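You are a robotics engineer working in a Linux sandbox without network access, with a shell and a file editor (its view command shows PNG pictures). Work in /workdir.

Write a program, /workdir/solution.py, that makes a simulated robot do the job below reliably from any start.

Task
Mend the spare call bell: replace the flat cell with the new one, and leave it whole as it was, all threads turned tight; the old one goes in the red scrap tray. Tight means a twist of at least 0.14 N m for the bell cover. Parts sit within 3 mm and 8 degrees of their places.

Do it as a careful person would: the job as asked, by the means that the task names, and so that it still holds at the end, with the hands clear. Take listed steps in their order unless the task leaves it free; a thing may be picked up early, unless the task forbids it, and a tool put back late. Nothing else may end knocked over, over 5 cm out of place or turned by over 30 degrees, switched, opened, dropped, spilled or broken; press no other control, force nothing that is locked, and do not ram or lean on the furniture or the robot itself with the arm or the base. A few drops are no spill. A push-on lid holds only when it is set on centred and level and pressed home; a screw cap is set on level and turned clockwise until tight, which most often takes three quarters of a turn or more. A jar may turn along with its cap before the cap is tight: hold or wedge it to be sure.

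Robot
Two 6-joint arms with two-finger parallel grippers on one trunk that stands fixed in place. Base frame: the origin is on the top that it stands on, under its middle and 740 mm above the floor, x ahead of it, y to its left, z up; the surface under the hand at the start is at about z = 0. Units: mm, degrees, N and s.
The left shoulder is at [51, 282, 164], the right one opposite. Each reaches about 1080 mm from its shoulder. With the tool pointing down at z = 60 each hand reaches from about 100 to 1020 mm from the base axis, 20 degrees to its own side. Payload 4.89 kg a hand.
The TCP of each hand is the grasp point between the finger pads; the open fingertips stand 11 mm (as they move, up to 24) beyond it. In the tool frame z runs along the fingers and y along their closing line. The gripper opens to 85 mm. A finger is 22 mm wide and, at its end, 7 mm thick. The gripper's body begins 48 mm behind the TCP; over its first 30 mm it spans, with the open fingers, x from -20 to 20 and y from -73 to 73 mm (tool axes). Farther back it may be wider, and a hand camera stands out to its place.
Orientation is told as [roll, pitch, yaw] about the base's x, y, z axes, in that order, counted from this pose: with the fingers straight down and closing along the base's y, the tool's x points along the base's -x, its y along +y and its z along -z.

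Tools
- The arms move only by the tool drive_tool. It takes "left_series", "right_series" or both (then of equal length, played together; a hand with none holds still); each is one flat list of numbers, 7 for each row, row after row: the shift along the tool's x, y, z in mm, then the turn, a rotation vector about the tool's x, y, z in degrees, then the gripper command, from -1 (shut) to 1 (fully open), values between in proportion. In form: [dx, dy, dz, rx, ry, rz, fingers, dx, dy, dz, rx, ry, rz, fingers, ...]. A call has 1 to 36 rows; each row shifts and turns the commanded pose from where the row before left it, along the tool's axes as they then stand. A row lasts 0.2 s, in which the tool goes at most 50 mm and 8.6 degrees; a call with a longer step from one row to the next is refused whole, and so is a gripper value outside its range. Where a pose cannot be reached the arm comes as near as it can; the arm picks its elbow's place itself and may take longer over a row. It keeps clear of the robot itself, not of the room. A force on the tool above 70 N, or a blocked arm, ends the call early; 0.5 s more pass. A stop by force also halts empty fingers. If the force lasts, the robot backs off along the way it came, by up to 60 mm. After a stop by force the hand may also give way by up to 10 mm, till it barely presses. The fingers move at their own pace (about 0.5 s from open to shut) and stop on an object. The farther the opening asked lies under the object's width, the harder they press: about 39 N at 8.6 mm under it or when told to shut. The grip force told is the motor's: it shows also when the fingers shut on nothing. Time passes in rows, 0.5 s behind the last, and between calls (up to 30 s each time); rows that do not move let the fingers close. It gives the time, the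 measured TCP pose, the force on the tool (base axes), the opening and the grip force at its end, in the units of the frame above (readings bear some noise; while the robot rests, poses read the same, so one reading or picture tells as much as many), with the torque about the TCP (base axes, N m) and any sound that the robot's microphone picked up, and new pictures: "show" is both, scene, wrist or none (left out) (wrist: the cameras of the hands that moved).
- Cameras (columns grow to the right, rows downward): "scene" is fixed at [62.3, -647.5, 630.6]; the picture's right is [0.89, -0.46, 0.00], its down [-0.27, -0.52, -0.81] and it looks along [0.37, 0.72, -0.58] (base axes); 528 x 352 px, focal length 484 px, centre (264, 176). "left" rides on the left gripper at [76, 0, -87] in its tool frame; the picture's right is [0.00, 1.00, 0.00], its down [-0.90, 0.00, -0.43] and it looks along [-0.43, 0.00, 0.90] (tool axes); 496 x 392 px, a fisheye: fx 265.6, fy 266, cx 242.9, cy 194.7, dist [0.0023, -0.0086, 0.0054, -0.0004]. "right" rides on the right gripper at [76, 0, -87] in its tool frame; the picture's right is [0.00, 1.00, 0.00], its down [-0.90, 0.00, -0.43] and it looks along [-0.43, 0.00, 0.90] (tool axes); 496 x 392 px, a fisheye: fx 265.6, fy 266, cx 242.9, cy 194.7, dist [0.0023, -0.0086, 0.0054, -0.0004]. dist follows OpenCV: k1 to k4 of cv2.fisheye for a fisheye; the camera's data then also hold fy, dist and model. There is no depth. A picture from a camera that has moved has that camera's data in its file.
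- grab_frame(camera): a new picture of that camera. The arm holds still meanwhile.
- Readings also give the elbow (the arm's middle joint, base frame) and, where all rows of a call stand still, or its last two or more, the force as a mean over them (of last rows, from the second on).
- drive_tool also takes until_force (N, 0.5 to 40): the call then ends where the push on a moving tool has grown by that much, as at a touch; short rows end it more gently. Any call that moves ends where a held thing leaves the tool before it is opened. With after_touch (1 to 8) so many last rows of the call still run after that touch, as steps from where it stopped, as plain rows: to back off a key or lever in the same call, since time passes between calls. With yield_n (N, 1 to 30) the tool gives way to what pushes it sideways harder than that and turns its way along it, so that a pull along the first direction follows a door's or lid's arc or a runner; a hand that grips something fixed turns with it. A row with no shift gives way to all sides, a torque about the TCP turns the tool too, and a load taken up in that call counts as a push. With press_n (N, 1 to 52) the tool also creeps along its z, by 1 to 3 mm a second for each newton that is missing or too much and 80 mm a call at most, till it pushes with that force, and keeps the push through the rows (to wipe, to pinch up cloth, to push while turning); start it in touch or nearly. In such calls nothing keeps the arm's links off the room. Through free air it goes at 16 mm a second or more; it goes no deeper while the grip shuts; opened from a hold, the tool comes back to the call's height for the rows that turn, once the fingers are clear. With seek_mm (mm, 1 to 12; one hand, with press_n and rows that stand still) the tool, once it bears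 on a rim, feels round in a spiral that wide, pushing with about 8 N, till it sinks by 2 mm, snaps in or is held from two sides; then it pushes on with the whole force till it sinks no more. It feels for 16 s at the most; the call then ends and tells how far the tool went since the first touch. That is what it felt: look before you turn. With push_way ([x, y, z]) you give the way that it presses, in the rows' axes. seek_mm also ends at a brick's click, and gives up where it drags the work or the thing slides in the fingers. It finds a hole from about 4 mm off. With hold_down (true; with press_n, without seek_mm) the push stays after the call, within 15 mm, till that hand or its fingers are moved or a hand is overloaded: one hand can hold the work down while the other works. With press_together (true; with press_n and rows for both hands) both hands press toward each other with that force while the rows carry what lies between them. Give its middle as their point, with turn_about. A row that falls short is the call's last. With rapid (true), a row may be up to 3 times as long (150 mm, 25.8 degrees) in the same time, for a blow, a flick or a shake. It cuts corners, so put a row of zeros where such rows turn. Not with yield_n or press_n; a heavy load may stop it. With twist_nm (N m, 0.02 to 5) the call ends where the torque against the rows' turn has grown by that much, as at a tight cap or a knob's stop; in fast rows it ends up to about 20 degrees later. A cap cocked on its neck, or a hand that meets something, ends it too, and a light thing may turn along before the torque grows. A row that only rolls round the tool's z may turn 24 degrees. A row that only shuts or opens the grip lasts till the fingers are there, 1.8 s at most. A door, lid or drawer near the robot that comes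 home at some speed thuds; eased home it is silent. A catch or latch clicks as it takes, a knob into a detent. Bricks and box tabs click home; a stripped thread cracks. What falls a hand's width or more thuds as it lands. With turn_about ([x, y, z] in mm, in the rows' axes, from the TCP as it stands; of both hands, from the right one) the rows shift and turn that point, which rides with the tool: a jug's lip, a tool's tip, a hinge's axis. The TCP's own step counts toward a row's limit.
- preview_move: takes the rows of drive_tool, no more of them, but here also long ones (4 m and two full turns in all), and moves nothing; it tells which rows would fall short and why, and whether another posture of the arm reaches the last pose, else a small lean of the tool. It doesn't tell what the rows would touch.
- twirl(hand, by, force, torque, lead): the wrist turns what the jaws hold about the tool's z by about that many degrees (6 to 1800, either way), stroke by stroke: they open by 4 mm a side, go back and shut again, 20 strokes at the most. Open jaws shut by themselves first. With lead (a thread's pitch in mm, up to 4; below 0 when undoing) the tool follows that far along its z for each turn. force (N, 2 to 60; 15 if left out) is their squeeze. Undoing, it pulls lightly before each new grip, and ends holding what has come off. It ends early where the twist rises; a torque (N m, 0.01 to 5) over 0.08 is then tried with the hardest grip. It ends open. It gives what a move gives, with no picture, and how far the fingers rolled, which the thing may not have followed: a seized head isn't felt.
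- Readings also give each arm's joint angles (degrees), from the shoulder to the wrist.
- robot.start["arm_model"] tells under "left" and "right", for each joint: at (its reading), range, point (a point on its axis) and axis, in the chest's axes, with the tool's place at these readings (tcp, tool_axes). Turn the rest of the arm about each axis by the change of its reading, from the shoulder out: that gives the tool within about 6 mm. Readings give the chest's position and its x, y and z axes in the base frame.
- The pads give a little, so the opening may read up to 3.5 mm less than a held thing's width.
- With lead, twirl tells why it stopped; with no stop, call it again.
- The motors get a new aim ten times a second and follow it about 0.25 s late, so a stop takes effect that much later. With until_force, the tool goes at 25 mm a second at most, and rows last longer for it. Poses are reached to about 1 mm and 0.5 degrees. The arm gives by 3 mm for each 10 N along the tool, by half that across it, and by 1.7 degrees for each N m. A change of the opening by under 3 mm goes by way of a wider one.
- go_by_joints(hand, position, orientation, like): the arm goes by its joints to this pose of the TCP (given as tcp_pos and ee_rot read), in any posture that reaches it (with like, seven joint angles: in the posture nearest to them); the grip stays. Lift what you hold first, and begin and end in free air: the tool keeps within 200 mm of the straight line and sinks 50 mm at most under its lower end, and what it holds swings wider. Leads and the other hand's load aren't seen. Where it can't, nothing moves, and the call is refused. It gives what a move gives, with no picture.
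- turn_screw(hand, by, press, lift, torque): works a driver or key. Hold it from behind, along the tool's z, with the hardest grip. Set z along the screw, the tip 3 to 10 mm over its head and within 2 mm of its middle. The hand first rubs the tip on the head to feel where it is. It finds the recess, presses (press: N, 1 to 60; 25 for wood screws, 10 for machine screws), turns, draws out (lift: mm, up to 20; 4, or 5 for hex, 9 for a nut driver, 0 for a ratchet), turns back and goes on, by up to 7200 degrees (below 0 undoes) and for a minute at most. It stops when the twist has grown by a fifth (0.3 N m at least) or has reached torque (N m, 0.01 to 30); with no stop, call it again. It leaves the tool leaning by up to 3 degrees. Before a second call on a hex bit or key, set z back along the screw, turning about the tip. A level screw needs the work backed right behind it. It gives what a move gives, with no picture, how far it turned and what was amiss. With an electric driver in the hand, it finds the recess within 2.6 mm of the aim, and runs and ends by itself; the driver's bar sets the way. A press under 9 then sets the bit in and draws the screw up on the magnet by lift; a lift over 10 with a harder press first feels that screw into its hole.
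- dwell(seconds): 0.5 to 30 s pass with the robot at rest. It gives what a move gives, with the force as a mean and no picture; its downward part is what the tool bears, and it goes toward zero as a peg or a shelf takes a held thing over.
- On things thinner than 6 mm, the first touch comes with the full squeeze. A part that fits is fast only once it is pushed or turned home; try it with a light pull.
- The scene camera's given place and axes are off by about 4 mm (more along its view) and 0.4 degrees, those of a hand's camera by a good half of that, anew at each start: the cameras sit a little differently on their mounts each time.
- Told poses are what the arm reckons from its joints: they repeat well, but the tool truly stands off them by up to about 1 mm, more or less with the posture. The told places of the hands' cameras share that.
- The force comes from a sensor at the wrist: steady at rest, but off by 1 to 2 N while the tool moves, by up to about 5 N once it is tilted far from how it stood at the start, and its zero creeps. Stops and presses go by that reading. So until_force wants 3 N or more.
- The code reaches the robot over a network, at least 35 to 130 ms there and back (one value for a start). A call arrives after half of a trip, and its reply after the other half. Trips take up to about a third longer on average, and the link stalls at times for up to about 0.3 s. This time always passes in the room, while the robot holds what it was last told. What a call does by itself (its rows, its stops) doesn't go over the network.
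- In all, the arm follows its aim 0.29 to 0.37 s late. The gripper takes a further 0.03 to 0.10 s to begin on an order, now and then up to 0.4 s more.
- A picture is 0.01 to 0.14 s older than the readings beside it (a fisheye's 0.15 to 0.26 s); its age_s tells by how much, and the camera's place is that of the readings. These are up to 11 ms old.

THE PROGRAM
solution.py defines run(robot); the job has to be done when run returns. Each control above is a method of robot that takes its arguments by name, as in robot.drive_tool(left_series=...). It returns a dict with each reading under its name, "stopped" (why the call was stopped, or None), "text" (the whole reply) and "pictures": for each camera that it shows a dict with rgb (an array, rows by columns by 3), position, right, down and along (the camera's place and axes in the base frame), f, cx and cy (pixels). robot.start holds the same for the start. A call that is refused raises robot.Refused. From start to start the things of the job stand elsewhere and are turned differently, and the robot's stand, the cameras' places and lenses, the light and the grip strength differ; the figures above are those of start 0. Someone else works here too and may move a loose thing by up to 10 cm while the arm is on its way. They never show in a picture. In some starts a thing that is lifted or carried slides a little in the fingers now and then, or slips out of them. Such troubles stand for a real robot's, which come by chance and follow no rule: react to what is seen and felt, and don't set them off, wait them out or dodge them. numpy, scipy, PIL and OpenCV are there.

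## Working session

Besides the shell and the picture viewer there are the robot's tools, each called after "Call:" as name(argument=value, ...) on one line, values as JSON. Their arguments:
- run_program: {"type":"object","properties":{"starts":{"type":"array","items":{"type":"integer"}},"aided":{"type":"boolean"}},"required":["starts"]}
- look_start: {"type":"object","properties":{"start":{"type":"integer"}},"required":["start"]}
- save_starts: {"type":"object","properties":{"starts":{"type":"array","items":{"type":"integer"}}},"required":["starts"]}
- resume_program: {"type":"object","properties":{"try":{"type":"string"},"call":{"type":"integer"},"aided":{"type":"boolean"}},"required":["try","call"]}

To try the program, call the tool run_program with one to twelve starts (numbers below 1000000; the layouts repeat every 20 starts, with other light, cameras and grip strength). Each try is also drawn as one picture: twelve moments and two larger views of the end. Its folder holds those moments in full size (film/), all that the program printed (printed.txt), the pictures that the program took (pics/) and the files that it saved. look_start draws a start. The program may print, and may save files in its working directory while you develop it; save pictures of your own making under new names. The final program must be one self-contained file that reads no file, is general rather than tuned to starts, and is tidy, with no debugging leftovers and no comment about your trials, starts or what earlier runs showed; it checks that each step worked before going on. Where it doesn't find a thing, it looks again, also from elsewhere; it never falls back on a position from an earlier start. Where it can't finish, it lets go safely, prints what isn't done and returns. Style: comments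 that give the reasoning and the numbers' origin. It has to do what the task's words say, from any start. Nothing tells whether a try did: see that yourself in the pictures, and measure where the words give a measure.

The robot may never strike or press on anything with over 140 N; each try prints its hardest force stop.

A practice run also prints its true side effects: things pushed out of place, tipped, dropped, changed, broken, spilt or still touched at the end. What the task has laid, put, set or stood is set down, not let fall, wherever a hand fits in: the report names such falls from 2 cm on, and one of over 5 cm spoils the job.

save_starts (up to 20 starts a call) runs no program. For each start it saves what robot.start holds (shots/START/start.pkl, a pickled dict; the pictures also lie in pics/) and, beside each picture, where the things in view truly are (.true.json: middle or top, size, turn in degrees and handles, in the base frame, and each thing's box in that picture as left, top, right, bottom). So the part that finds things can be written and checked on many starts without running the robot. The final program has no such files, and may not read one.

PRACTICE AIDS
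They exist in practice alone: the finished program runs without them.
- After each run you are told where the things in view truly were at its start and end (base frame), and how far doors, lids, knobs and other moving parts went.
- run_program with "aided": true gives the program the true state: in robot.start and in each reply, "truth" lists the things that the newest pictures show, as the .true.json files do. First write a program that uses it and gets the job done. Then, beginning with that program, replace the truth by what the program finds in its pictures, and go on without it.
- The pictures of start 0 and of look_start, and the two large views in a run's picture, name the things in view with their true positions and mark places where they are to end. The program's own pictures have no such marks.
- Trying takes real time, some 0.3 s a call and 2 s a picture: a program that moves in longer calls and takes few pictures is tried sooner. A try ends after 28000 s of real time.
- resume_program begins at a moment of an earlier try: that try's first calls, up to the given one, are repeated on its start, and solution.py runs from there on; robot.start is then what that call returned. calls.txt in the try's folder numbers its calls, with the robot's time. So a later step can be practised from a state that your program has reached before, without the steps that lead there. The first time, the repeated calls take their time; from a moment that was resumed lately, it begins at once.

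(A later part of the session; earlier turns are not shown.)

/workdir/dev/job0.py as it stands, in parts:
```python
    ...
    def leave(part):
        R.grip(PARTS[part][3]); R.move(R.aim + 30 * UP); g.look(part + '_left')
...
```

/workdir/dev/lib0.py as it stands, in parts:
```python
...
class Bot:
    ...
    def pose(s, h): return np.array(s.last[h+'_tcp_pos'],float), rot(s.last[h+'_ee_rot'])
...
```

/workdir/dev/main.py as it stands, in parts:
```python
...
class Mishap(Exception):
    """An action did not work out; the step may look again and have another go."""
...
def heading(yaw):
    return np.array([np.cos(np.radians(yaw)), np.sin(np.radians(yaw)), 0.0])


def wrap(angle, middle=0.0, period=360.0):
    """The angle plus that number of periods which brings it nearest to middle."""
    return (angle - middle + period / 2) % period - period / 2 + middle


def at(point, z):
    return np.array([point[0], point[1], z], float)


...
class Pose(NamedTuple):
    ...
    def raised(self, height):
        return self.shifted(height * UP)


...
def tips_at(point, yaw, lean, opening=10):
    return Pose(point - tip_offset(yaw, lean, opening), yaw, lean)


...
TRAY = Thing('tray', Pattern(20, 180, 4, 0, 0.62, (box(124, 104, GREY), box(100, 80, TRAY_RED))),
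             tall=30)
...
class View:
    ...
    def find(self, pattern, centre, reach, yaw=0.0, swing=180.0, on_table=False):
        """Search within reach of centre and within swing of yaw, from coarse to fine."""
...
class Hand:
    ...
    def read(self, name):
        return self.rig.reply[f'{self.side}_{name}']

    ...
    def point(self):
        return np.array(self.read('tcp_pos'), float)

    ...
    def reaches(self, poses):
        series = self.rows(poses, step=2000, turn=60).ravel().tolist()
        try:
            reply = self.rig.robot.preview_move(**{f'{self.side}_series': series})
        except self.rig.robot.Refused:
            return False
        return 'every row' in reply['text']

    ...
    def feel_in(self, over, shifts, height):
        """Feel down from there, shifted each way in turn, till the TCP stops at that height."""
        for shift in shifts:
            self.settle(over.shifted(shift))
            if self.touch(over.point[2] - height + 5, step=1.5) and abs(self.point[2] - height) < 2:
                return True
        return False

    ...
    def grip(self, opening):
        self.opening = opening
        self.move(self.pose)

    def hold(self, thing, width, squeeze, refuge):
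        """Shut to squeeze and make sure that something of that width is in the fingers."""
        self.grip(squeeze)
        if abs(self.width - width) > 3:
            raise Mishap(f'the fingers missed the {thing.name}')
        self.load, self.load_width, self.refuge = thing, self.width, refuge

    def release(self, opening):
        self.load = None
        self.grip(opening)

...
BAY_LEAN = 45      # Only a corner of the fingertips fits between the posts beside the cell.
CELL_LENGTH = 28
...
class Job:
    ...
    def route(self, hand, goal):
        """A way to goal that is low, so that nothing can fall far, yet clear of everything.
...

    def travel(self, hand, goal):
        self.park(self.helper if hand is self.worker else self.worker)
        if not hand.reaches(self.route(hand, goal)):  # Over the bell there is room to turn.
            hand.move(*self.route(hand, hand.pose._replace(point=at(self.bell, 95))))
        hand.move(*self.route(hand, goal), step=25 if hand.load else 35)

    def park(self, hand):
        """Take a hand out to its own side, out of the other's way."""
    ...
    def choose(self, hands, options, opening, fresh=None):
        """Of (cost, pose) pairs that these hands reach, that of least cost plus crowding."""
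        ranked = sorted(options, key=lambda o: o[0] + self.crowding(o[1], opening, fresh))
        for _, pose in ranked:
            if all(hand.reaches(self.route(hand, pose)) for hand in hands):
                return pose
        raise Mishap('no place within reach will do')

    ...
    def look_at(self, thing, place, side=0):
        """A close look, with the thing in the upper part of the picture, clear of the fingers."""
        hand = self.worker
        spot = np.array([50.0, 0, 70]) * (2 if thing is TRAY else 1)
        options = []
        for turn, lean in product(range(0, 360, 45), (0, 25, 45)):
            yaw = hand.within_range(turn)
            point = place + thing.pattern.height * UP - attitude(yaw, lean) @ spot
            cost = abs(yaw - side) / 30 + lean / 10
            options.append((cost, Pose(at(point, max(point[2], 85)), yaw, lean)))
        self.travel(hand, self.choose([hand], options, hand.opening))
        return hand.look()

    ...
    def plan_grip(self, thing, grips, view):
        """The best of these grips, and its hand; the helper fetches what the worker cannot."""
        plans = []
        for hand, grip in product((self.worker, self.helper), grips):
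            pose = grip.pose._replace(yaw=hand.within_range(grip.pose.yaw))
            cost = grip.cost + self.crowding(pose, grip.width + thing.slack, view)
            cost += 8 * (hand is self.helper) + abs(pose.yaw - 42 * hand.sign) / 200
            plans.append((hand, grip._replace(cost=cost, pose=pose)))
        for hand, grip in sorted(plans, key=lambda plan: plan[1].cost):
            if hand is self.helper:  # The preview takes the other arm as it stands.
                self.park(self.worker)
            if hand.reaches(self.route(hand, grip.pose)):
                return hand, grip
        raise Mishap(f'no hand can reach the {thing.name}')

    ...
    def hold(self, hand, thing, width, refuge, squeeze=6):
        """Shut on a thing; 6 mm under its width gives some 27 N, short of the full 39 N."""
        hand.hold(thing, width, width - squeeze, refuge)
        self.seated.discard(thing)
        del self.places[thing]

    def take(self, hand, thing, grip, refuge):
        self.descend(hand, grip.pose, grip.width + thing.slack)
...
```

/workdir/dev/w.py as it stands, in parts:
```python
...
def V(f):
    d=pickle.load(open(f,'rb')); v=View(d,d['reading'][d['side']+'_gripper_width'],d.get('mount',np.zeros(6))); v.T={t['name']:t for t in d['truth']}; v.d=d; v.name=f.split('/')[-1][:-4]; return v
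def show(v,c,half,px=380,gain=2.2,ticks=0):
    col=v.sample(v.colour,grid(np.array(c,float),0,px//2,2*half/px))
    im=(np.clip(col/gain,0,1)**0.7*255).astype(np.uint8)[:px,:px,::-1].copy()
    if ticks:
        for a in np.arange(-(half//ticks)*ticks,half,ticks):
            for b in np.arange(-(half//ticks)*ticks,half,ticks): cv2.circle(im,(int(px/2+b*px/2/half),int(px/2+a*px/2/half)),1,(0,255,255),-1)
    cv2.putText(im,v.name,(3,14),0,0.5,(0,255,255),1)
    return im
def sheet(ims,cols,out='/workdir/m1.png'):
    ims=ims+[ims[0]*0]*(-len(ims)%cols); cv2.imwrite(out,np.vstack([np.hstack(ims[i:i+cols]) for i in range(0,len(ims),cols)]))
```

```bash
cd /workdir; sed -n 800,1200p dev/main.py; cat dev/hook.py; cat dev/brief.sh; ls runs | tail -5
```

```text
        if not hand.touch(18):
            raise Mishap(f'nothing bears the {hand.load.name}')
        self.let_go(hand, hand.load_width + 10)

    def let_go(self, hand, opening):
        self.places[hand.load] = self.resting(hand.load, hand.tips)
        hand.release(opening)
        hand.lift(25)

    def recover(self):
        """After a mishap: set down what is still held, and get both hands into free air."""
        for hand in (self.helper, self.worker):
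            hand.resync()
            load = hand.load
            if load and hand.width > hand.load_width - 4:
                try:
                    self.set_down(hand, hand.refuge)
                except Mishap:
                    if hand.width > hand.load_width - 4:
                        hand.touch(hand.tips[2] + 5)
            if hand.load:
                self.let_go(hand, min(hand.width + 10, 85))
            elif hand.point[2] < 100:
                hand.grip(min(hand.width + 6, 85))
                hand.move(hand.pose.shifted(-35 * hand.pose.axes[:, 2]))

    # ---- the three upper parts

    def part_grip(self, part, match, view, turn=0.0):
        """A grip from above that, turned by that much, also leaves room at the bell."""
        first, step = (match.yaw, 90) if part is BOARD else (0, 45)
        grips = []
        for yaw in first + np.arange(0, 360, step):
            seated = Pose(at(self.bell, part.seat + part.grip), wrap(yaw + turn))
            cost = abs(seated.yaw) / 15 + self.crowding(seated, part.width + part.slack)
            grips.append(Grip(cost, Pose(match.place + part.grip * UP, yaw), part.width))
        return self.plan_grip(part, grips, view)

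    def set_aside(self, part):
        """Move a part, unturned, to a free spot that the worker can reach."""
        spots, fresh = self.free_spots(part.room)
        match, view = self.locate(part)
        hand, grip = self.part_grip(part, match, view)
        options = [(cost, grip.pose._replace(point=at(point, part.grip))) for cost, point in spots]
        spot = self.choose({hand, self.worker}, options, part.width + part.slack, fresh)
        if part is COVER and apart(match.place, self.bell) < 4:
            self.unscrew(match.place, spot)
        else:
            self.take(hand, part, grip, spot)
        self.spots[part] = spot.point
        self.set_down(hand, spot)

    def take_off(self, part):
        if self.on_spot(part, self.locate(part)[0]):
            return True
        self.set_aside(part)
        return False

    def unscrew(self, place, refuge):
        """Turn the cover off its thread and hold it.

        The strokes are made here, as twirl's trial pull would lift the whole loose bell.
        """
        hand = self.worker
        self.descend(hand, Pose(at(place, COVER.seat + COVER.grip), -81), COVER.width + COVER.slack)
        strokes = 5  # of 162 degrees: the thread's two turns and a quarter to spare
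        for _ in range(3):
            for _ in range(strokes):
                hand.roll(-81)
                hand.grip(COVER.width - 6)
                hand.roll(81)
                hand.grip(COVER.width + 10)
            # Hold it with the camera on the side of the plus marks.
            hand.roll(float(np.clip(wrap(self.plus + 180), -90, 90)))
            hand.lift(2 * THREAD_PITCH)
            self.hold(hand, COVER, COVER.width, refuge)
            hand.lift(16, step=4)
            # If the foot came along, its marks seem to have moved by 7 mm.
            foot = hand.look().find(FOOT, self.bell, 12, self.plus, 4)
            if foot.score > 0.45 and apart(foot.place, self.bell) < 3.5:
                return
            hand.touch(20)
            self.places[COVER] = place
            hand.release(COVER.width + 10)
            hand.settle(hand.pose._replace(point=at(place, COVER.seat + COVER.grip)))
            strokes = 2
        raise Mishap('the cover does not come off')

    def seat(self, part, height):
        """Take a part and lower it onto the bell, till its underside is felt at that height."""
        foot = self.see_foot(self.look_at(part, at(self.bell, 20)))
        match, view = self.locate(part)
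        turn = wrap(foot.yaw - match.yaw, 0, 180) if part is BOARD else 0.0
        hand, grip = self.part_grip(part, match, view, turn)
        if hand is self.helper or not self.on_spot(part, match):
            self.set_aside(part)
            raise Mishap(f'the {part.name} did not lie where it could be taken exactly')
        self.take(hand, part, grip, grip.pose)
        home = Pose(at(foot.place, height + part.grip), grip.pose.yaw + turn)
        over = home.raised(self.top(self.bell[None], 30) + 4 - height)
        self.travel(hand, over)
        # Short of its seat a part stands 3 mm or more too high, on pins, plunger or key.
        shifts = [0, *(1.1 * heading(home.yaw + side) for side in (0, 180, 90, 270))]
        if not hand.feel_in(over, shifts, home.point[2]):
            raise Mishap(f'the {part.name} does not go down on its seat')

    def sits(self, part):
        """Felt to go home, and seen in its place within half of the 3 mm and 8 degrees."""
        if part not in self.seated:
            return False
        match, view = self.locate(part)
        foot = self.see_foot(view)
        turned = abs(wrap(match.yaw - foot.yaw, 0, 180)) if part is BOARD else 0
        return apart(match.place, foot.place) < 1.5 and turned < 4

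    def put_on(self, part):
        if self.sits(part):
            return True
        self.seat(part, part.seat)
        self.let_go(self.worker, part.width + part.slack)
        self.seated.add(part)
        return False

    def screw_cover_on(self):
        hand = self.worker
        cover, view = self.locate(COVER)
        if COVER in self.seated and self.recognise(view, KEY, at(cover.place, KEY.seat), 2):
            return True
        if cover.place[2] > 0:  # It is on, but askew or not tight: begin again.
            self.achieve(lambda: self.take_off(COVER))
        self.achieve(lambda: self.put_on(KEY))  # A cover that went wrong may have upset it.
        self.seat(COVER, COVER.seat + 2 * THREAD_PITCH)
        hand.load, self.places[COVER] = None, at(self.bell, COVER.seat)
        turned, tight = 0.0, False
        for _ in range(3):
            text = self.rig.call('twirl', hand=hand.side, by=1080, force=20, lead=THREAD_PITCH,
                                 torque=TIGHT)['text']
            hand.resync()
            turned += abs(float(re.search(r'fingers rolled: (\S+)', text).group(1)))
            tight = 'rose to the torque' in text
            if tight:
                break
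        hand.grip(COVER.width + COVER.slack)
        hand.lift(40)
        # A cover that binds well before its two turns is cocked, not tight.
        if tight and turned > 540:
            self.seated.add(COVER)
        return False

    # ---- the cells

    @property
    def bay_yaw(self):
        """The worker's yaw along the bay in which it leans out to its own side."""
        return wrap(self.plus, -90 * self.worker.sign, 180)

    def take_cell(self, thing):
        """Pick up a cell wherever it lies. Gives the hand, and the cell's yaw against its own."""
        cell, view = self.locate(thing)
        if self.in_bay(cell):
            self.pull_cell(thing)
            return self.worker, cell.yaw - self.bay_yaw
        # Best across its middle; beside an obstacle off the middle, or by its two ends,
        # even a little askew; and leaning where an upright hand cannot go.
        ways = [*product((0, 180), (0, 7, -7), [0]),
                *product((90, -90, 80, -80, 100, -100), (0, 7, -7), [0]),
                *product((0, 180), [0], (20, -20, 35, -35))]
        grips = []
        for turn, shift, lean in ways:
            yaw, width = cell.yaw - turn, CELL_LENGTH if turn % 180 else thing.width
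            pose = tips_at(cell.place + 2 * UP + shift * heading(yaw), yaw, lean, width)
            cost = 3 * (width > 10) + (abs(wrap(turn, 0, 90)) + abs(shift) + abs(lean)) / 8
            cost += 4 * sum(abs(wrap(yaw - other.yaw, 0, 180)) < 5
                            and apart(pose.point, other.point) < 5 for other in self.tried)
            grips.append(Grip(cost, pose, width))
        hand, grip = self.plan_grip(thing, grips, view)
        self.tried.append(grip.pose)
        self.take(hand, thing, grip, grip.pose)
        self.tried.pop()
        return hand, cell.yaw - grip.pose.yaw

    def lies_ready(self, cell):
        return self.on_spot(NEW_CELL, cell) and abs(wrap(cell.yaw - self.plus)) < 15

    def lay_cell_ready(self):
        """Lay the new cell where the leaning hand can take it just as it must go into the bay."""
        if self.lies_ready(self.locate(NEW_CELL)[0]):
            return True
        self.spots.pop(NEW_CELL, None)
        spots, fresh = self.free_spots(NEW_CELL.room)
        options = [(cost, tips_at(at(point, 3), self.bay_yaw, BAY_LEAN)) for cost, point in spots]
        pose = self.choose([self.worker], options, NEW_CELL.width + NEW_CELL.slack, fresh)
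        spot = self.spots[NEW_CELL] = at(pose.point + tip_offset(pose.yaw, pose.lean), 2)
        hand, twist = self.take_cell(NEW_CELL)
        # Where the wrist cannot turn it all the way, the next round does the rest.
        options = [(100 * abs(off), tips_at(spot, hand.within_range(self.plus - twist + off),
                                            round(hand.pose.lean), hand.width))
                   for off in range(-150, 181, 30)]
        self.set_down(hand, self.choose([hand], options, hand.width))
        return False

    def look_into_bay(self):
        """Leaning, the camera is right over the bay and sees the foot between open fingers."""
        self.worker.grip(56)
        self.travel(self.worker, tips_at(at(self.bell, 52), self.bay_yaw, BAY_LEAN))
        view = self.worker.look()
        return self.see_foot(view), view

    def in_bay(self, cell):
        return apart(cell.place, self.bell) < 5 and abs(wrap(cell.yaw - self.plus, 0, 180)) < 15

    def pull_cell(self, thing):
        """Pull a cell from the clip, while the other hand keeps the loose foot down."""
        hand, helper = self.worker, self.helper
        foot, _ = self.look_into_bay()
        yaw = wrap(foot.yaw, self.bay_yaw, 180)
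        # The board's two pins stand on one diagonal; 4.5 degrees turn the fingers clear of them.
        grip = tips_at(at(foot.place, 24), yaw + 4.5, BAY_LEAN)
        hand.grip(13)
        hand.settle(grip.raised(14))

        # The helper comes from the far end, its fingers astride the foot's 49 mm thread ring.
        station = Pose(at(foot.place, HIGH) + [-10, 200 * hand.sign, 0], yaw)
        helper.opening = 48
        helper.move(station)
        for lean, swing in ((40, 0), (35, 0), (35, 10), (35, 20), (35, 30), (30, 30)):
            over = tips_at(at(foot.place, 30), yaw - swing * hand.sign, -lean, 48)
            back = over.shifted(-150 * over.axes[:, 2])
            if helper.reaches([back, over, over.raised(-16)]):
                break
        else:
            self.park(helper)
            raise Mishap('the other hand cannot reach the foot')
        try:
            helper.move(back, over)
            helper.settle(over)
            if not (hand.touch(20) and helper.touch(16)) or hand.tips[2] > 26:
                raise Mishap(f'the fingers do not get down beside the {thing.name}')
            # The arms give 3 mm for 10 N: some 15 N each, against the clip's 5 N.
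            helper.lift(-5)
            hand.lift(-4.5)
            self.hold(hand, thing, thing.width, grip, squeeze=10)
            hand.lift(22, step=5)
        finally:
            helper.grip(60)  # or it would draw the foot up by the ring
            helper.move(over, back, station)
            self.park(helper)

    def scrap_old_cell(self):
        tray, view = self.locate(TRAY)
        if view.find(CELL_IN_TRAY, at(tray.place, 4), 40).score > CELL_IN_TRAY.sure:
            self.places.pop(OLD_CELL, None)
            return True
        hand, _ = self.take_cell(OLD_CELL)
        # Along the tray's length, with the cell as level as the arm can manage there.
        options = [(abs(lean - hand.pose.lean) / 5 + abs(yaw - hand.pose.yaw) / 15,
                    tips_at(at(tray.place, 6), yaw, lean))
                   for yaw in hand.within_range(tray.yaw + np.array([0, 180]))
                   for lean in (45, 35, 25, 15, 0)]
        # Feel the way from over the rim, in case the tray has been moved meanwhile.
        self.travel(hand, self.choose([hand], options, hand.width).raised(TRAY.tall + 5))
        if not hand.touch(TRAY.tall + 15, step=4) or hand.tips[2] > TRAY.tall - 8:
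            raise Mishap('the old cell does not get to the floor of the tray')
        self.let_go(hand, hand.load_width + 5)
        return False

    def fit_new_cell(self):
        hand = self.worker
        cell, view = self.locate(NEW_CELL)
        if self.in_bay(cell) and abs(wrap(cell.yaw - self.plus)) < 15:
            if NEW_CELL in self.seated and apart(cell.place, self.see_foot(view).place) < 1.5:
                return True
            self.press_cell_home()
            return False
        if not self.lies_ready(cell):
            self.achieve(self.lay_cell_ready)
        foot, _ = self.look_into_bay()

        hand.grip(24)
        self.travel(hand, tips_at(at(self.places[NEW_CELL], 30), self.bay_yaw, BAY_LEAN))
        cell = self.recognise(hand.look(), NEW_CELL, self.places[NEW_CELL], 8)
        if not cell:
            raise Mishap('the new cell is no longer where it lay')
        # In the bay the tips get only 1.5 mm under the cell's axis, so they may be no lower
        # here. The arm is up to 1 mm off in height: feel for the table.
        grip = tips_at(at(cell.place, 3.5), wrap(cell.yaw, self.bay_yaw, 180), BAY_LEAN)
        hand.settle(grip.raised(5))
        if not hand.touch(13) or hand.tips[2] > 2.5:
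            raise Mishap('the fingers do not get down beside the new cell')
        hand.settle(grip.raised(hand.tips[2]))
        self.hold(hand, NEW_CELL, NEW_CELL.width, grip, squeeze=10)

        over = tips_at(at(foot.place, 42), wrap(foot.yaw, self.bay_yaw, 180), BAY_LEAN)
        self.travel(hand, over)
        # The contacts leave 1 mm at each end: aim with the cell as it now sits in the fingers.
        held = hand.look().find(NEW_CELL.pattern, hand.tips - 3.5 * UP, 8, foot.yaw, 0)
        along = (held.place - hand.tips) @ heading(foot.yaw)
        if held.score < 0.35 or abs(along) > 3:
            raise Mishap('the new cell has shifted in the fingers')
        # Only lay it on the clip's jaws, 4.5 mm short of home: any deeper, the fingers would
        # wedge between the board's pins and lift the foot as they leave.
        shifts = [(offset - along) * heading(foot.yaw) for offset in (0, -1, 1, -2, 2)]
        if not hand.feel_in(over.raised(-6), shifts, over.point[2] - 42 + 27.5):
            raise Mishap('the new cell does not go between the contacts')
        self.let_go(hand, 16)
        return False

    def press_cell_home(self):
        """Push on the cell with the shut fingertips, and feel that it lies at its height."""
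        hand = self.worker
        foot, _ = self.look_into_bay()
        hand.grip(0)
        hand.settle(tips_at(at(foot.place, 38), self.bay_yaw, BAY_LEAN))
        hand.touch(16, force=14)
        top = hand.tips[2]
        hand.lift(25)
        if abs(top - NEW_CELL.seat - NEW_CELL.tall) > 1.5:
            raise Mishap('the new cell does not go home')
        self.seated.add(NEW_CELL)


def run(robot):
    job = Job(robot)
    steps = job.steps()
    for i, (name, step) in enumerate(steps):
        try:
            job.achieve(step)
        except Mishap as mishap:
            print(f'Could not {name}: {mishap}.')
            print('Not done: ' + '; '.join(name for name, _ in steps[i:]) + '.')
            break
    else:
        print('The bell has its new cell and is closed tight; the old cell is in the tray.')
    try:
        job.recover()
        for hand in (job.helper, job.worker):
            job.park(hand)
    except Mishap as mishap:
        print(f'The hands could not be parked: {mishap}.')


# ---- practice hooks
import pickle, time as _time
_log = open('log.txt', 'w'); _S = dict(n=0, T={}, job=None, tag='')
def note(*a): print(*[np.round(x, 1).tolist() if isinstance(x, np.ndarray) else round(float(x), 2) if isinstance(x, (float, np.floating)) else x for x in a], file=_log, flush=True)
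_call = Rig.call
def call(self, name, **k):
    r = _call(self, name, **k); _S['n'] += 1
    h = 'left' if 'left_series' in k or k.get('hand') == 'left' else 'right'
    note(_S['n'], r['clock'], name[:5], h[0], r[h+'_tcp_pos'], r[h+'_ee_rot'], 'F', r[h+'_force'], 'w', r[h+'_gripper_width'], r[h+'_grasp_force'],
         [x[:130] for x in r['text'].split('\n') if not x.startswith(('left_','right_','chest','clock','right joints','left joints','head'))])
    return r
Rig.call = call
_reaches = Hand.reaches
def reaches(self, poses):
    ok = _reaches(self, poses); _S['n'] += 1
    if not ok: note('    no', self.side, poses[-1].point, poses[-1].yaw, poses[-1].lean)
    return ok
Hand.reaches = reaches
_look = Hand.look
def look(self):
    import sys
    v = _look(self); r = self.rig.reply; tag = sys._getframe(1).f_code.co_name
    if tag == 'look_at': tag = sys._getframe(1).f_locals['thing'].name.split()[0]
    d = dict(v.picture); d.update(side=self.side, reading={k: x for k, x in r.items() if k not in ('pictures', 'truth')}, truth=r.get('truth') or [], mount=self.mount)
    pickle.dump(d, open('%03d_%s.pkl' % (_S['n'], tag), 'wb'))
    for t in d['truth']:
        if 'centre' in t:
            o = _S['T'].get(t['name'])
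            if o is not None and (np.abs(np.array(o['centre']) - t['centre']).max() > 1.5 or abs(wrap(o['yaw'] - t['yaw'])) > 4 or abs(o['tilt'] - t['tilt']) > 3):
                note('    T', t['name'], t['centre'], t['yaw'], t['tilt'])
            _S['T'][t['name']] = t
    return v
Hand.look = look
def _spy(name, show):
    old = getattr(Job, name)
    def new(self, *a, **k):
        r = old(self, *a, **k); show(self, r, *a); return r
    setattr(Job, name, new)
_spy('recognise', lambda s, r, v, t, p, reach: note('  see', t.name, *(r or ('NONE', v.find(t.pattern, p, reach)[:2]))))
_spy('see_foot', lambda s, r, v: note('  see foot', *r))
_spy('choose', lambda s, r, h, o, op, f=None: len(o) != 24 and note('  chose', *r, 'crowd', s.crowding(r, op, f)))
_spy('plan_grip', lambda s, r, t, g, v: note('  grip', r[0].side, t.name, r[1].cost, *r[1].pose, r[1].width))
_spy('find_bell', lambda s, r: note('  bell', s.worker.side, s.bell, s.plus, s.worker.mount, s.places[NEW_CELL], s.places[TRAY]))
_touch = Hand.touch
def touch(self, *a, **k):
    r = _touch(self, *a, **k)
    if r: note('  touch', self.side[0], self.load and self.load.name, 'tips', self.tips, 'tcp', self.point[2])
    return r
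Hand.touch = touch
_init = Mishap.__init__
def init(self, *a): note('  MISHAP', *a); print('mishap', _S['n'], *a); _init(self, *a)
Mishap.__init__ = init
_steps = Job.steps
def steps(self):
    def wrapped(name, f):
        def g(): note('  ==', name); return f()
        return name, g
    return [wrapped(*s) for s in _steps(self)]
Job.steps = steps
# brief.sh RUN [exclude] : the notable lines of a run
grep -E "^  |'[a-z]" /workdir/runs/$1/log.txt | grep -vE 'changed by as much' | sed -E 's/^([0-9]+) [0-9.]+ (drive|twirl) (.) \[[^]]*\] \[[^]]*\] /\1 \3 /' | grep -vE "${2:-zzzz}" | cut -c1-${3:-140}
030_start53
030_start54
030_start55
030_start56
030_start59
```

```bash
cd /workdir; python - <<'EOF'
p='dev/main.py'; s=open(p).read()
def rep(a,b):
    global s
    assert s.count(a)==1,(s.count(a),a); s=s.replace(a,b)
rep('''    def travel(self, hand, goal):
        self.park(self.helper if hand is self.worker else self.worker)
        if not hand.reaches(self.route(hand, goal)):  # Over the bell there is room to turn.
''','''    def can_go(self, hand, goal):
        """The preview takes the other arm as it stands, so that one makes room first."""
        self.park(self.helper if hand is self.worker else self.worker)
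        return hand.reaches(self.route(hand, goal))

    def travel(self, hand, goal):
        if not self.can_go(hand, goal):  # Over the bell there is room to turn.
''')
rep('''            if all(hand.reaches(self.route(hand, pose)) for hand in hands):
''','''            if all(self.can_go(hand, pose) for hand in hands):
''')
rep('''            if hand is self.helper:  # The preview takes the other arm as it stands.
                self.park(self.worker)
            if hand.reaches(self.route(hand, grip.pose)):
''','''            if self.can_go(hand, grip.pose):
''')
open(p,'w').write(s)
EOF
cat dev/w.py; ls runs/030_start53 | head -100; grep -n -B2 -A2 -i "tray" runs/030_start53/log.txt | cut -c1-200 | head -60
```

```text
import sys,pickle,glob; sys.path.insert(0,'/workdir/dev')
from main import *
np.set_printoptions(precision=2,suppress=True,linewidth=200)
def V(f):
    d=pickle.load(open(f,'rb')); v=View(d,d['reading'][d['side']+'_gripper_width'],d.get('mount',np.zeros(6))); v.T={t['name']:t for t in d['truth']}; v.d=d; v.name=f.split('/')[-1][:-4]; return v
def show(v,c,half,px=380,gain=2.2,ticks=0):
    col=v.sample(v.colour,grid(np.array(c,float),0,px//2,2*half/px))
    im=(np.clip(col/gain,0,1)**0.7*255).astype(np.uint8)[:px,:px,::-1].copy()
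    if ticks:
        for a in np.arange(-(half//ticks)*ticks,half,ticks):
            for b in np.arange(-(half//ticks)*ticks,half,ticks): cv2.circle(im,(int(px/2+b*px/2/half),int(px/2+a*px/2/half)),1,(0,255,255),-1)
    cv2.putText(im,v.name,(3,14),0,0.5,(0,255,255),1)
    return im
def sheet(ims,cols,out='/workdir/m1.png'):
    ims=ims+[ims[0]*0]*(-len(ims)%cols); cv2.imwrite(out,np.vstack([np.hstack(ims[i:i+cols]) for i in range(0,len(ims),cols)]))
004_survey.pkl
006_survey.pkl
009_survey.pkl
011_survey.pkl
013_find_bell.pkl
015_find_bell.pkl
019_overview.pkl
022_overview.pkl
025_overview.pkl
027_find_bell.pkl
029_find_bell.pkl
031_find_bell.pkl
033_find_bell.pkl
035_find_bell.pkl
037_find_bell.pkl
041_new.pkl
044_overview.pkl
049_new.pkl
071_new.pkl
075_cover.pkl
078_overview.pkl
082_cover.pkl
127_unscrew.pkl
136_cover.pkl
140_key.pkl
143_overview.pkl
147_key.pkl
168_key.pkl
172_switch.pkl
175_overview.pkl
179_switch.pkl
196_switch.pkl
200_tray.pkl
204_old.pkl
208_look_into_bay.pkl
235_tray.pkl
239_new.pkl
243_look_into_bay.pkl
247_fit_new_cell.pkl
255_fit_new_cell.pkl
264_new.pkl
268_look_into_bay.pkl
276_new.pkl
280_switch.pkl
284_switch.pkl
316_switch.pkl
320_key.pkl
324_key.pkl
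342_key.pkl
346_cover.pkl
350_key.pkl
354_cover.pkl
358_cover.pkl
376_cover.pkl
calls.txt
film
film.png
log.txt
pics
printed.txt
solution.py
187-    T switch board [234.0, 13.0, 7.0] -87.0 0
188-  see switch board 0.83 [233.2, 12.1, 0.0] -86.22
189:  == put the old cell in the tray
190-199 313.5 drive l [483.6, 145.2, 105.2] [0.0, 25.0, -0.4] F [0.4, -1.9, 0.3] w 21.9 0.0 []
191-200 314.5 drive l [483.5, 145.2, 105.2] [-0.1, 25.0, -0.4] F [0.5, -1.7, 0.2] w 21.9 0.1 []
192:  see tray 0.71 [333.1, 137.4, 0.0] 1.33
193-203 319.1 drive l [402.7, -53.8, 93.9] [0.0, -0.2, 0.0] F [-0.1, -0.3, 0.2] w 21.9 0.0 []
194-204 320.1 drive l [402.6, -53.8, 94.0] [0.0, -0.2, 0.0] F [-0.1, 0.0, 0.2] w 21.9 0.0 []
--
222-230 369.9 drive l [342.7, 137.6, 32.4] [0.1, 45.1, 1.3] F [0.7, -2.0, 1.5] w 14.9 0.1 []
223-231 371.1 drive l [342.3, 137.6, 57.5] [0.1, 45.0, 1.3] F [1.1, -1.2, 1.9] w 14.9 0.2 []
224:  == put the old cell in the tray
225-234 374.5 drive l [482.9, 138.3, 104.9] [0.1, 25.1, 0.1] F [0.2, -1.3, 0.9] w 14.9 0.1 []
226-235 375.5 drive l [482.8, 138.2, 104.9] [0.1, 25.0, 0.1] F [0.4, -1.4, 1.1] w 14.9 0.0 []
227-    T flat cell [333.0, 137.0, 9.0] 177.0 5
228:  see tray 0.69 [333.1, 137.4, 0.0] 1.33
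229-  == fit the new cell
230-238 379.5 drive l [312.7, -31.9, 85.2] [-0.3, -0.1, -0.1] F [-0.1, -0.6, -0.4] w 14.9 0.1 []
```

```bash
cd /workdir; cat > /tmp/t.py <<'EOF'
import sys; sys.path.insert(0,'/workdir/dev')
from w import *
v=V('runs/030_start53/200_tray.pkl'); print(v.T.keys()); 
t=[t for n,t in v.T.items() if 'tray' in n][0]; print(t)
im=v.picture['rgb'][...,::-1].copy()
im=cv2.resize(im,(480,380))
sheet([im[:, :380], im[:,100:480], show(v,[*t['centre'][:2],20],90)],3)
for y in (0,90): print(v.find(TRAY.pattern,at(t['centre'],0),20,y,5))
EOF
python /tmp/t.py
```

```text
dict_keys(['switch board', 'bell key', 'new cell', 'bell cover', 'flat cell', 'red scrap tray', 'scrap tray', 'bell leaflet', 'bell foot', 'cell rest'])
{'name': 'red scrap tray', 'top': [335.0, 150.0, 4.0], 'size': [88.0, 68.0], 'yaw': -90.0}Traceback (most recent call last):
  File "/tmp/t.py", line 7, in <module>
    sheet([im[:, :380], im[:,100:480], show(v,[*t['centre'][:2],20],90)],3)
                                                ~^^^^^^^^^^
KeyError: 'centre'
```

View /workdir/m1.png

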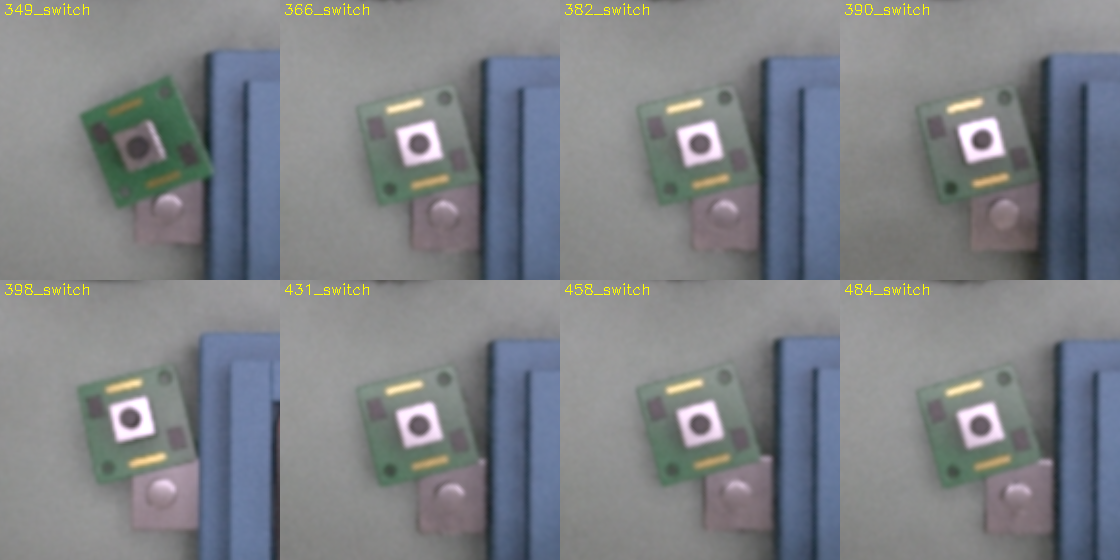

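```bash
cd /workdir; sed -i "s/t\['centre'\]/t['top']/g" /tmp/t.py; python /tmp/t.py
```

```text
dict_keys(['switch board', 'bell key', 'new cell', 'bell cover', 'flat cell', 'red scrap tray', 'scrap tray', 'bell leaflet', 'bell foot', 'cell rest'])
{'name': 'red scrap tray', 'top': [335.0, 150.0, 4.0], 'size': [88.0, 68.0], 'yaw': -90.0}
Match(score=0.7066505551338196, place=array([333.02, 137.  ,   0.  ]), yaw=0.8888888888888888)
Match(score=0.7097334861755371, place=array([330.5, 148. ,   0. ]), yaw=89.55555555555556)
```

View /workdir/m1.png

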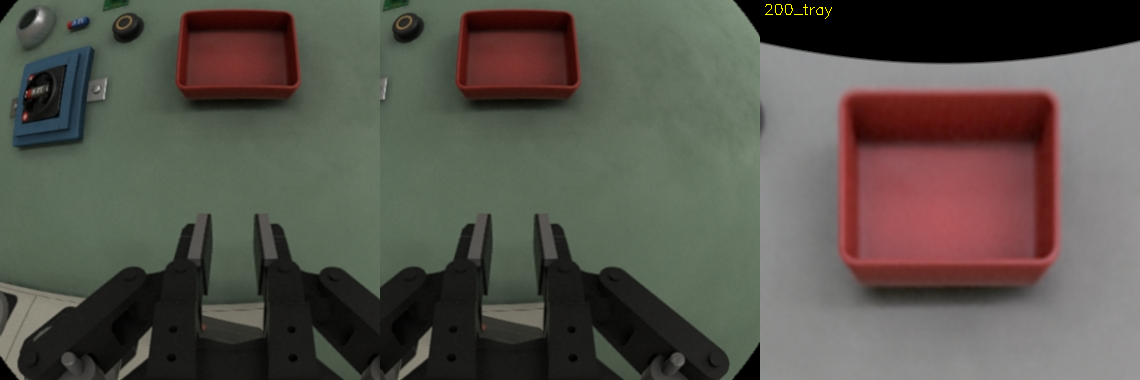

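```bash
cd /workdir; python - <<'EOF'
p='dev/main.py'; s=open(p).read()
def rep(a,b):
    global s
    assert s.count(a)==1,(s.count(a),a); s=s.replace(a,b)
def between(a,b,new):
    global s
    i=s.index(a); j=s.index(b,i); s=s[:i]+new+s[j:]
rep('''        spot = np.array([50.0, 0, 70]) * (2 if thing is TRAY else 1)
''','''        spot = np.array([50.0, 0, 140 if thing is TRAY else 70])  # in the tool's axes
''')
rep('''        # Along the tray's length, with the cell as level as the arm can manage there.
        options = [(abs(lean - hand.pose.lean) / 5 + abs(yaw - hand.pose.yaw) / 15,
                    tips_at(at(tray.place, 6), yaw, lean))
''','''        # Along the tray's length, with the cell as level as the arm can manage there; the
        # tips go up to 9 mm past the middle, so that the leaning fingers clear the rim.
        options = [(abs(lean - hand.pose.lean) / 5 + abs(yaw - hand.pose.yaw) / 15,
                    tips_at(at(tray.place, 6) - lean / 5 * heading(yaw), yaw, lean))
''')
between('''    def hold(self, thing, width, squeeze, refuge):''','''    def release(''','')
rep('''        """Shut on a thing; 6 mm under its width gives some 27 N, short of the full 39 N."""
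        hand.hold(thing, width, width - squeeze, refuge)
''','''        """Shut on a thing; 6 mm under its width gives some 27 N, short of the full 39 N."""
        hand.grip(width - squeeze)
        if abs(hand.width - width) > 3:
            raise Mishap(f'the fingers missed the {thing.name}')
        hand.load, hand.load_width, hand.refuge = thing, hand.width, refuge
''')
rep('''            cost = 3 * (width > 10) + (abs(wrap(turn, 0, 90)) + abs(shift) + abs(lean)) / 8
''','''            cost = (abs(wrap(turn, 0, 90)) + abs(shift) + abs(lean)) / 8
            cost += 3 * (width == CELL_LENGTH)
''')
rep('''        over = tips_at(at(foot.place, 42), wrap(foot.yaw, self.bay_yaw, 180), BAY_LEAN)
        self.travel(hand, over)
''','''        # It is only laid on the clip's jaws, 4.5 mm short of home: any deeper, the fingers
        # would wedge between the board's pins and lift the foot as they leave.
        laid = tips_at(at(foot.place, 27.5), wrap(foot.yaw, self.bay_yaw, 180), BAY_LEAN)
        self.travel(hand, laid.raised(14.5))
''')
rep('''        # Only lay it on the clip's jaws, 4.5 mm short of home: any deeper, the fingers would
        # wedge between the board's pins and lift the foot as they leave.
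''','')
rep('''hand.feel_in(over.raised(-6), shifts, over.point[2] - 42 + 27.5)''','''hand.feel_in(laid.raised(8.5), shifts, laid.point[2])''')
open(p,'w').write(s)
EOF
cat dev/main.py dev/hook.py > solution.py; python -c "import solution" ; rm -f log.txt; awk 'length>100' dev/main.py
```

```text
(no output)
```

Call:
run_program(starts=[74,73,60,94], aided=true)

```text
start 74: the program ran to its end; ended at 626 s after 416 calls; force stops 0; side effects: none; picture: runs/031_start74/film.png
truly, at the start (base frame, mm): bell key middle [255.0, -100.0, 49.0], turned -90.0 degrees; new cell middle [113.0, -248.0, 5.0], turned -121.0 degrees; bell cover middle [255.0, -100.0, 34.0], turned -90.0 degrees; red scrap tray top [235.0, 100.0, 4.0], turned -90.0 degrees; bell leaflet middle [460.0, -40.0, 133.0], turned -86.0 degrees
truly, at the end (base frame, mm): bell key middle [255.0, -99.0, 49.0], turned -86.0 degrees; bell cover middle [255.0, -100.0, 34.0], turned -88.0 degrees; flat cell middle [235.0, 93.0, 9.0], turned -90.0 degrees; red scrap tray top [236.0, 97.0, 4.0], turned -90.0 degrees; cell rest middle [235.0, -260.0, 5.0], turned -90.0 degrees
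The bell has its new cell and is closed tight; the old cell is in the tray.

start 73: the program ran to its end; ended at 559 s after 365 calls; force stops 0; side effects: none; picture: runs/031_start73/film.png
truly, at the start (base frame, mm): bell key middle [355.0, -50.0, 49.0], turned -90.0 degrees; new cell middle [471.0, -92.0, 5.0], turned 54.0 degrees; bell cover middle [355.0, -50.0, 34.0], turned -90.0 degrees; red scrap tray top [335.0, 150.0, 4.0], turned -90.0 degrees; scrap tray middle [335.0, 150.0, 15.0], turned -90.0 degrees; bell leaflet middle [660.0, -19.0, 133.0], turned -87.0 degrees; bell foot middle [355.0, -50.0, 24.0], turned -90.0 degrees
truly, at the end (base frame, mm): bell key middle [355.0, -50.0, 49.0], turned -88.0 degrees; bell cover middle [355.0, -50.0, 34.0], turned -89.0 degrees; flat cell middle [325.0, 137.0, 9.0], turned 180.0 degrees; red scrap tray top [335.0, 150.0, 4.0], turned -90.0 degrees; cell rest middle [335.0, -210.0, 5.0], turned -90.0 degrees
The bell has its new cell and is closed tight; the old cell is in the tray.

start 60: the program ran to its end; ended at 582 s after 387 calls; force stops 0; side effects: none; picture: runs/031_start60/film.png
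truly, at the start (base frame, mm): bell key middle [255.0, 0.0, 49.0], turned -90.0 degrees; new cell middle [297.0, -100.0, 5.0], turned -45.0 degrees; bell cover middle [255.0, 0.0, 34.0], turned -90.0 degrees; red scrap tray top [235.0, 200.0, 4.0], turned -90.0 degrees; bell leaflet middle [502.0, -70.0, 133.0], turned -71.0 degrees; scrap tray middle [235.0, 200.0, 15.0], turned -90.0 degrees; cell rest middle [235.0, -160.0, 5.0], turned -90.0 degrees; bell foot middle [255.0, 0.0, 24.0], turned -90.0 degrees
truly, at the end (base frame, mm): bell key middle [255.0, -1.0, 49.0], turned -86.0 degrees; new cell middle [255.0, -1.0, 25.0], turned -88.0 degrees; bell cover middle [255.0, 0.0, 34.0], turned -91.0 degrees; flat cell middle [231.0, 207.0, 9.0], turned -93.0 degrees; red scrap tray top [235.0, 200.0, 4.0], turned -90.0 degrees
The bell has its new cell and is closed tight; the old cell is in the tray.

start 94: the program ran to its end; ended at 746 s after 504 calls; force stops 0; side effects: none; picture: runs/031_start94/film.png
truly, at the start (base frame, mm): bell key middle [255.0, -100.0, 49.0], turned -90.0 degrees; new cell middle [113.0, -248.0, 5.0], turned -121.0 degrees; bell cover middle [255.0, -100.0, 34.0], turned -90.0 degrees; red scrap tray top [235.0, 100.0, 4.0], turned -90.0 degrees; bell leaflet middle [460.0, -40.0, 133.0], turned -86.0 degrees; bell foot middle [255.0, -100.0, 24.0], turned -90.0 degrees; scrap tray middle [235.0, 100.0, 15.0], turned -90.0 degrees
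truly, at the end (base frame, mm): bell key middle [255.0, -100.0, 49.0], turned -89.0 degrees; bell cover middle [255.0, -100.0, 34.0], turned -91.0 degrees; flat cell middle [235.0, 92.0, 9.0], turned -90.0 degrees; red scrap tray top [236.0, 98.0, 4.0], turned -90.0 degrees; cell rest middle [235.0, -260.0, 5.0], turned -90.0 degrees
mishap 356 the fingers missed the switch board
mishap 408 the switch board did not lie where it could be taken exactly
The bell has its new cell and is closed tight; the old cell is in the tray.
```

```bash
cd /workdir; for r in 031_start73 031_start74; do sed -n '/== put the old cell/,/== fit the new/p' runs/$r/log.txt | cut -c1-150 | grep -vE '^[0-9]+ [0-9.]+ drive . .*\[\]$' ; sed -n '/== put the old cell/,/== fit the new/p' runs/$r/log.txt | cut -c1-150 | tail -14; done
```

```text
  == put the old cell in the tray
  see tray 0.73 [332.7, 136.6, 0.0] 0.89
  see old cell 0.89 [354.5, -51.0, 19.5] -89.78
  see foot 0.88 [354.5, -51.3, 0.0] 270.89
216 323.2 drive l [354.0, -41.5, 49.0] [0.3, 45.2, 95.9] F [0.1, 0.1, -1.0] w 13.2 1.1 ["stopped in row 9 (left hand): the force on the tool changed b
  touch l None tips [355.0, -51.1, 23.9] tcp 49.0
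217 325.4 drive r [355.0, -56.9, 43.3] [0.0, -40.0, 90.7] F [0.0, 1.0, 0.9] w 48.4 1.1 ["stopped in row 8 (right hand): the force on the tool changed 
  touch r None tips [354.9, -51.5, 19.8] tcp 43.3
221 329.9 drive l [354.3, -41.5, 66.9] [0.4, 45.2, 95.9] F [0.4, -0.7, -1.5] w 10.1 25.8 ['heard: pop']
  chose [333.3, 136.6, 31.1] 0.89 45 crowd 16
228 347.2 drive l [333.5, 136.5, 33.0] [-0.2, 45.1, 0.8] F [-1.6, 0.0, 0.1] w 10.1 25.5 ["stopped in row 11 (left hand): the force on the tool changed
  touch l old cell tips [323.9, 136.4, 7.9] tcp 33.0
  == put the old cell in the tray
    T flat cell [325.0, 137.0, 9.0] 180.0 11
  see tray 0.79 [335.9, 149.0, 0.0] -89.78
  == fit the new cell
223 335.5 drive r [343.6, -251.4, 380.3] [-0.1, -0.1, 90.8] F [-0.6, 0.7, -0.4] w 60.5 0.0 []
224 339.1 drive r [379.6, -450.0, 379.9] [0.1, 0.0, 0.0] F [-0.6, 0.7, 0.1] w 60.5 0.0 []
  chose [333.3, 136.6, 31.1] 0.89 45 crowd 16
227 344.5 drive l [333.4, 136.7, 66.0] [-0.2, 45.2, 0.8] F [-1.9, -0.1, -1.0] w 10.1 25.8 []
228 347.2 drive l [333.5, 136.5, 33.0] [-0.2, 45.1, 0.8] F [-1.6, 0.0, 0.1] w 10.1 25.5 ["stopped in row 11 (left hand): the force on the tool changed
  touch l old cell tips [323.9, 136.4, 7.9] tcp 33.0
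229 348.7 drive l [333.5, 136.6, 33.0] [-0.2, 45.1, 0.8] F [-1.4, 0.2, -0.8] w 14.8 0.0 []
230 349.8 drive l [333.3, 136.8, 58.3] [-0.2, 45.1, 0.8] F [-1.2, 0.1, -1.1] w 14.8 0.0 []
  == put the old cell in the tray
233 353.2 drive l [382.5, 136.8, 160.0] [0.3, 0.0, 0.2] F [0.1, -0.1, -0.4] w 14.8 0.1 []
234 354.1 drive l [382.5, 136.8, 159.9] [0.3, 0.0, 0.2] F [0.2, 0.0, -0.4] w 14.8 0.1 []
    T flat cell [325.0, 137.0, 9.0] 180.0 11
  see tray 0.79 [335.9, 149.0, 0.0] -89.78
  == fit the new cell
  == put the old cell in the tray
  see tray 0.81 [235.9, 98.7, 0.0] -90.22
  see old cell 0.89 [255.6, -100.3, 19.5] -90.22
  see foot 0.9 [255.3, -100.5, 0.0] 271.33
    no right [255.4, -105.9, 37.6] 91.33 -40
    no right [255.3, -103.8, 37.9] 91.33 -35
256 358.9 drive l [254.8, -90.7, 48.1] [-0.1, 45.0, 95.6] F [-3.1, -0.5, 3.3] w 13.7 0.1 ["stopped in row 10 (left hand): the force on the tool change
  touch l None tips [255.7, -100.2, 23.0] tcp 48.1
257 361.1 drive r [256.2, -103.6, 43.7] [0.0, -35.1, 101.2] F [-0.8, 1.4, 2.7] w 48.2 0.9 ["stopped in row 8 (right hand): the force on the tool chang
  touch r None tips [255.5, -100.3, 19.8] tcp 43.7
261 366.9 drive l [254.6, -90.7, 65.4] [-0.3, 45.1, 95.5] F [-3.1, -0.7, 1.4] w 10.1 29.8 ['heard: pop']
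    no left [235.9, 99.2, 31.1] 89.78 45
    no left [235.9, 96.7, 32.4] 89.78 35
  chose [235.9, 94.1, 32.9] 89.78 25 crowd 16
270 383.0 drive l [235.5, 94.2, 35.8] [0.3, 24.9, 89.9] F [-2.1, -0.7, 1.2] w 10.1 29.9 ["stopped in row 11 (left hand): the force on the tool changed
  touch l old cell tips [235.5, 93.9, 8.9] tcp 35.8
  == put the old cell in the tray
    T flat cell [235.0, 93.0, 9.0] -90.0 11
    T scrap tray [236.0, 97.0, 15.0] -90.0 0
  see tray 0.79 [237.8, 96.5, 0.0] -90.22
  == fit the new cell
    no left [235.9, 96.7, 32.4] 89.78 35
  chose [235.9, 94.1, 32.9] 89.78 25 crowd 16
269 380.2 drive l [236.1, 94.1, 68.0] [0.2, 24.9, 89.9] F [-2.2, -0.3, 1.4] w 10.1 30.0 []
270 383.0 drive l [235.5, 94.2, 35.8] [0.3, 24.9, 89.9] F [-2.1, -0.7, 1.2] w 10.1 29.9 ["stopped in row 11 (left hand): the force on the tool changed
  touch l old cell tips [235.5, 93.9, 8.9] tcp 35.8
271 384.7 drive l [235.4, 94.2, 35.9] [-0.3, 24.9, 89.7] F [-2.0, -0.5, 1.0] w 14.8 0.1 []
272 385.9 drive l [235.3, 94.4, 61.1] [-0.3, 24.9, 89.7] F [-2.0, -0.8, 1.0] w 14.8 0.2 []
  == put the old cell in the tray
275 391.9 drive l [271.0, 63.2, 160.4] [-0.1, -0.3, -44.8] F [-1.0, 0.1, 0.5] w 14.8 0.1 []
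276 392.9 drive l [270.9, 63.2, 160.5] [-0.1, -0.3, -44.8] F [-1.1, 0.1, 0.5] w 14.8 0.1 []
    T flat cell [235.0, 93.0, 9.0] -90.0 11
    T scrap tray [236.0, 97.0, 15.0] -90.0 0
  see tray 0.79 [237.8, 96.5, 0.0] -90.22
  == fit the new cell
```

```bash
cd /workdir; cat > /tmp/t.py <<'EOF'
import sys; sys.path.insert(0,'/workdir/dev')
from w import *
ims=[]
for f in sorted(glob.glob('runs/031_start73/*tray.pkl')):
    v=V(f); t=v.T['red scrap tray']; print(f, v.d['reading']['left_tcp_pos'], v.d['reading']['left_ee_rot'])
    ims+=[cv2.resize(v.picture['rgb'][...,::-1].copy(),(380,380)), show(v,[*t['top'][:2],20],90)]
    for y in (0,90): print(v.find(TRAY.pattern,at(t['top'],0),20,y,5))
sheet(ims,4)
EOF
python /tmp/t.py
```

```text
runs/031_start73/200_tray.pkl [469.1, 145.8, 86.0] [-0.3, 45.0, -0.1]
Match(score=0.7289925217628479, place=array([332.48, 136.49,   0.  ]), yaw=0.8888888888888888)
Match(score=0.6483334898948669, place=array([327., 147.,   0.]), yaw=90.0)
runs/031_start73/234_tray.pkl [382.5, 136.8, 159.9] [0.3, 0.0, 0.2]
Match(score=0.6240279078483582, place=array([330., 138.,   0.]), yaw=0.0)
Match(score=0.7923380732536316, place=array([335.5, 149. ,   0. ]), yaw=90.0)
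```

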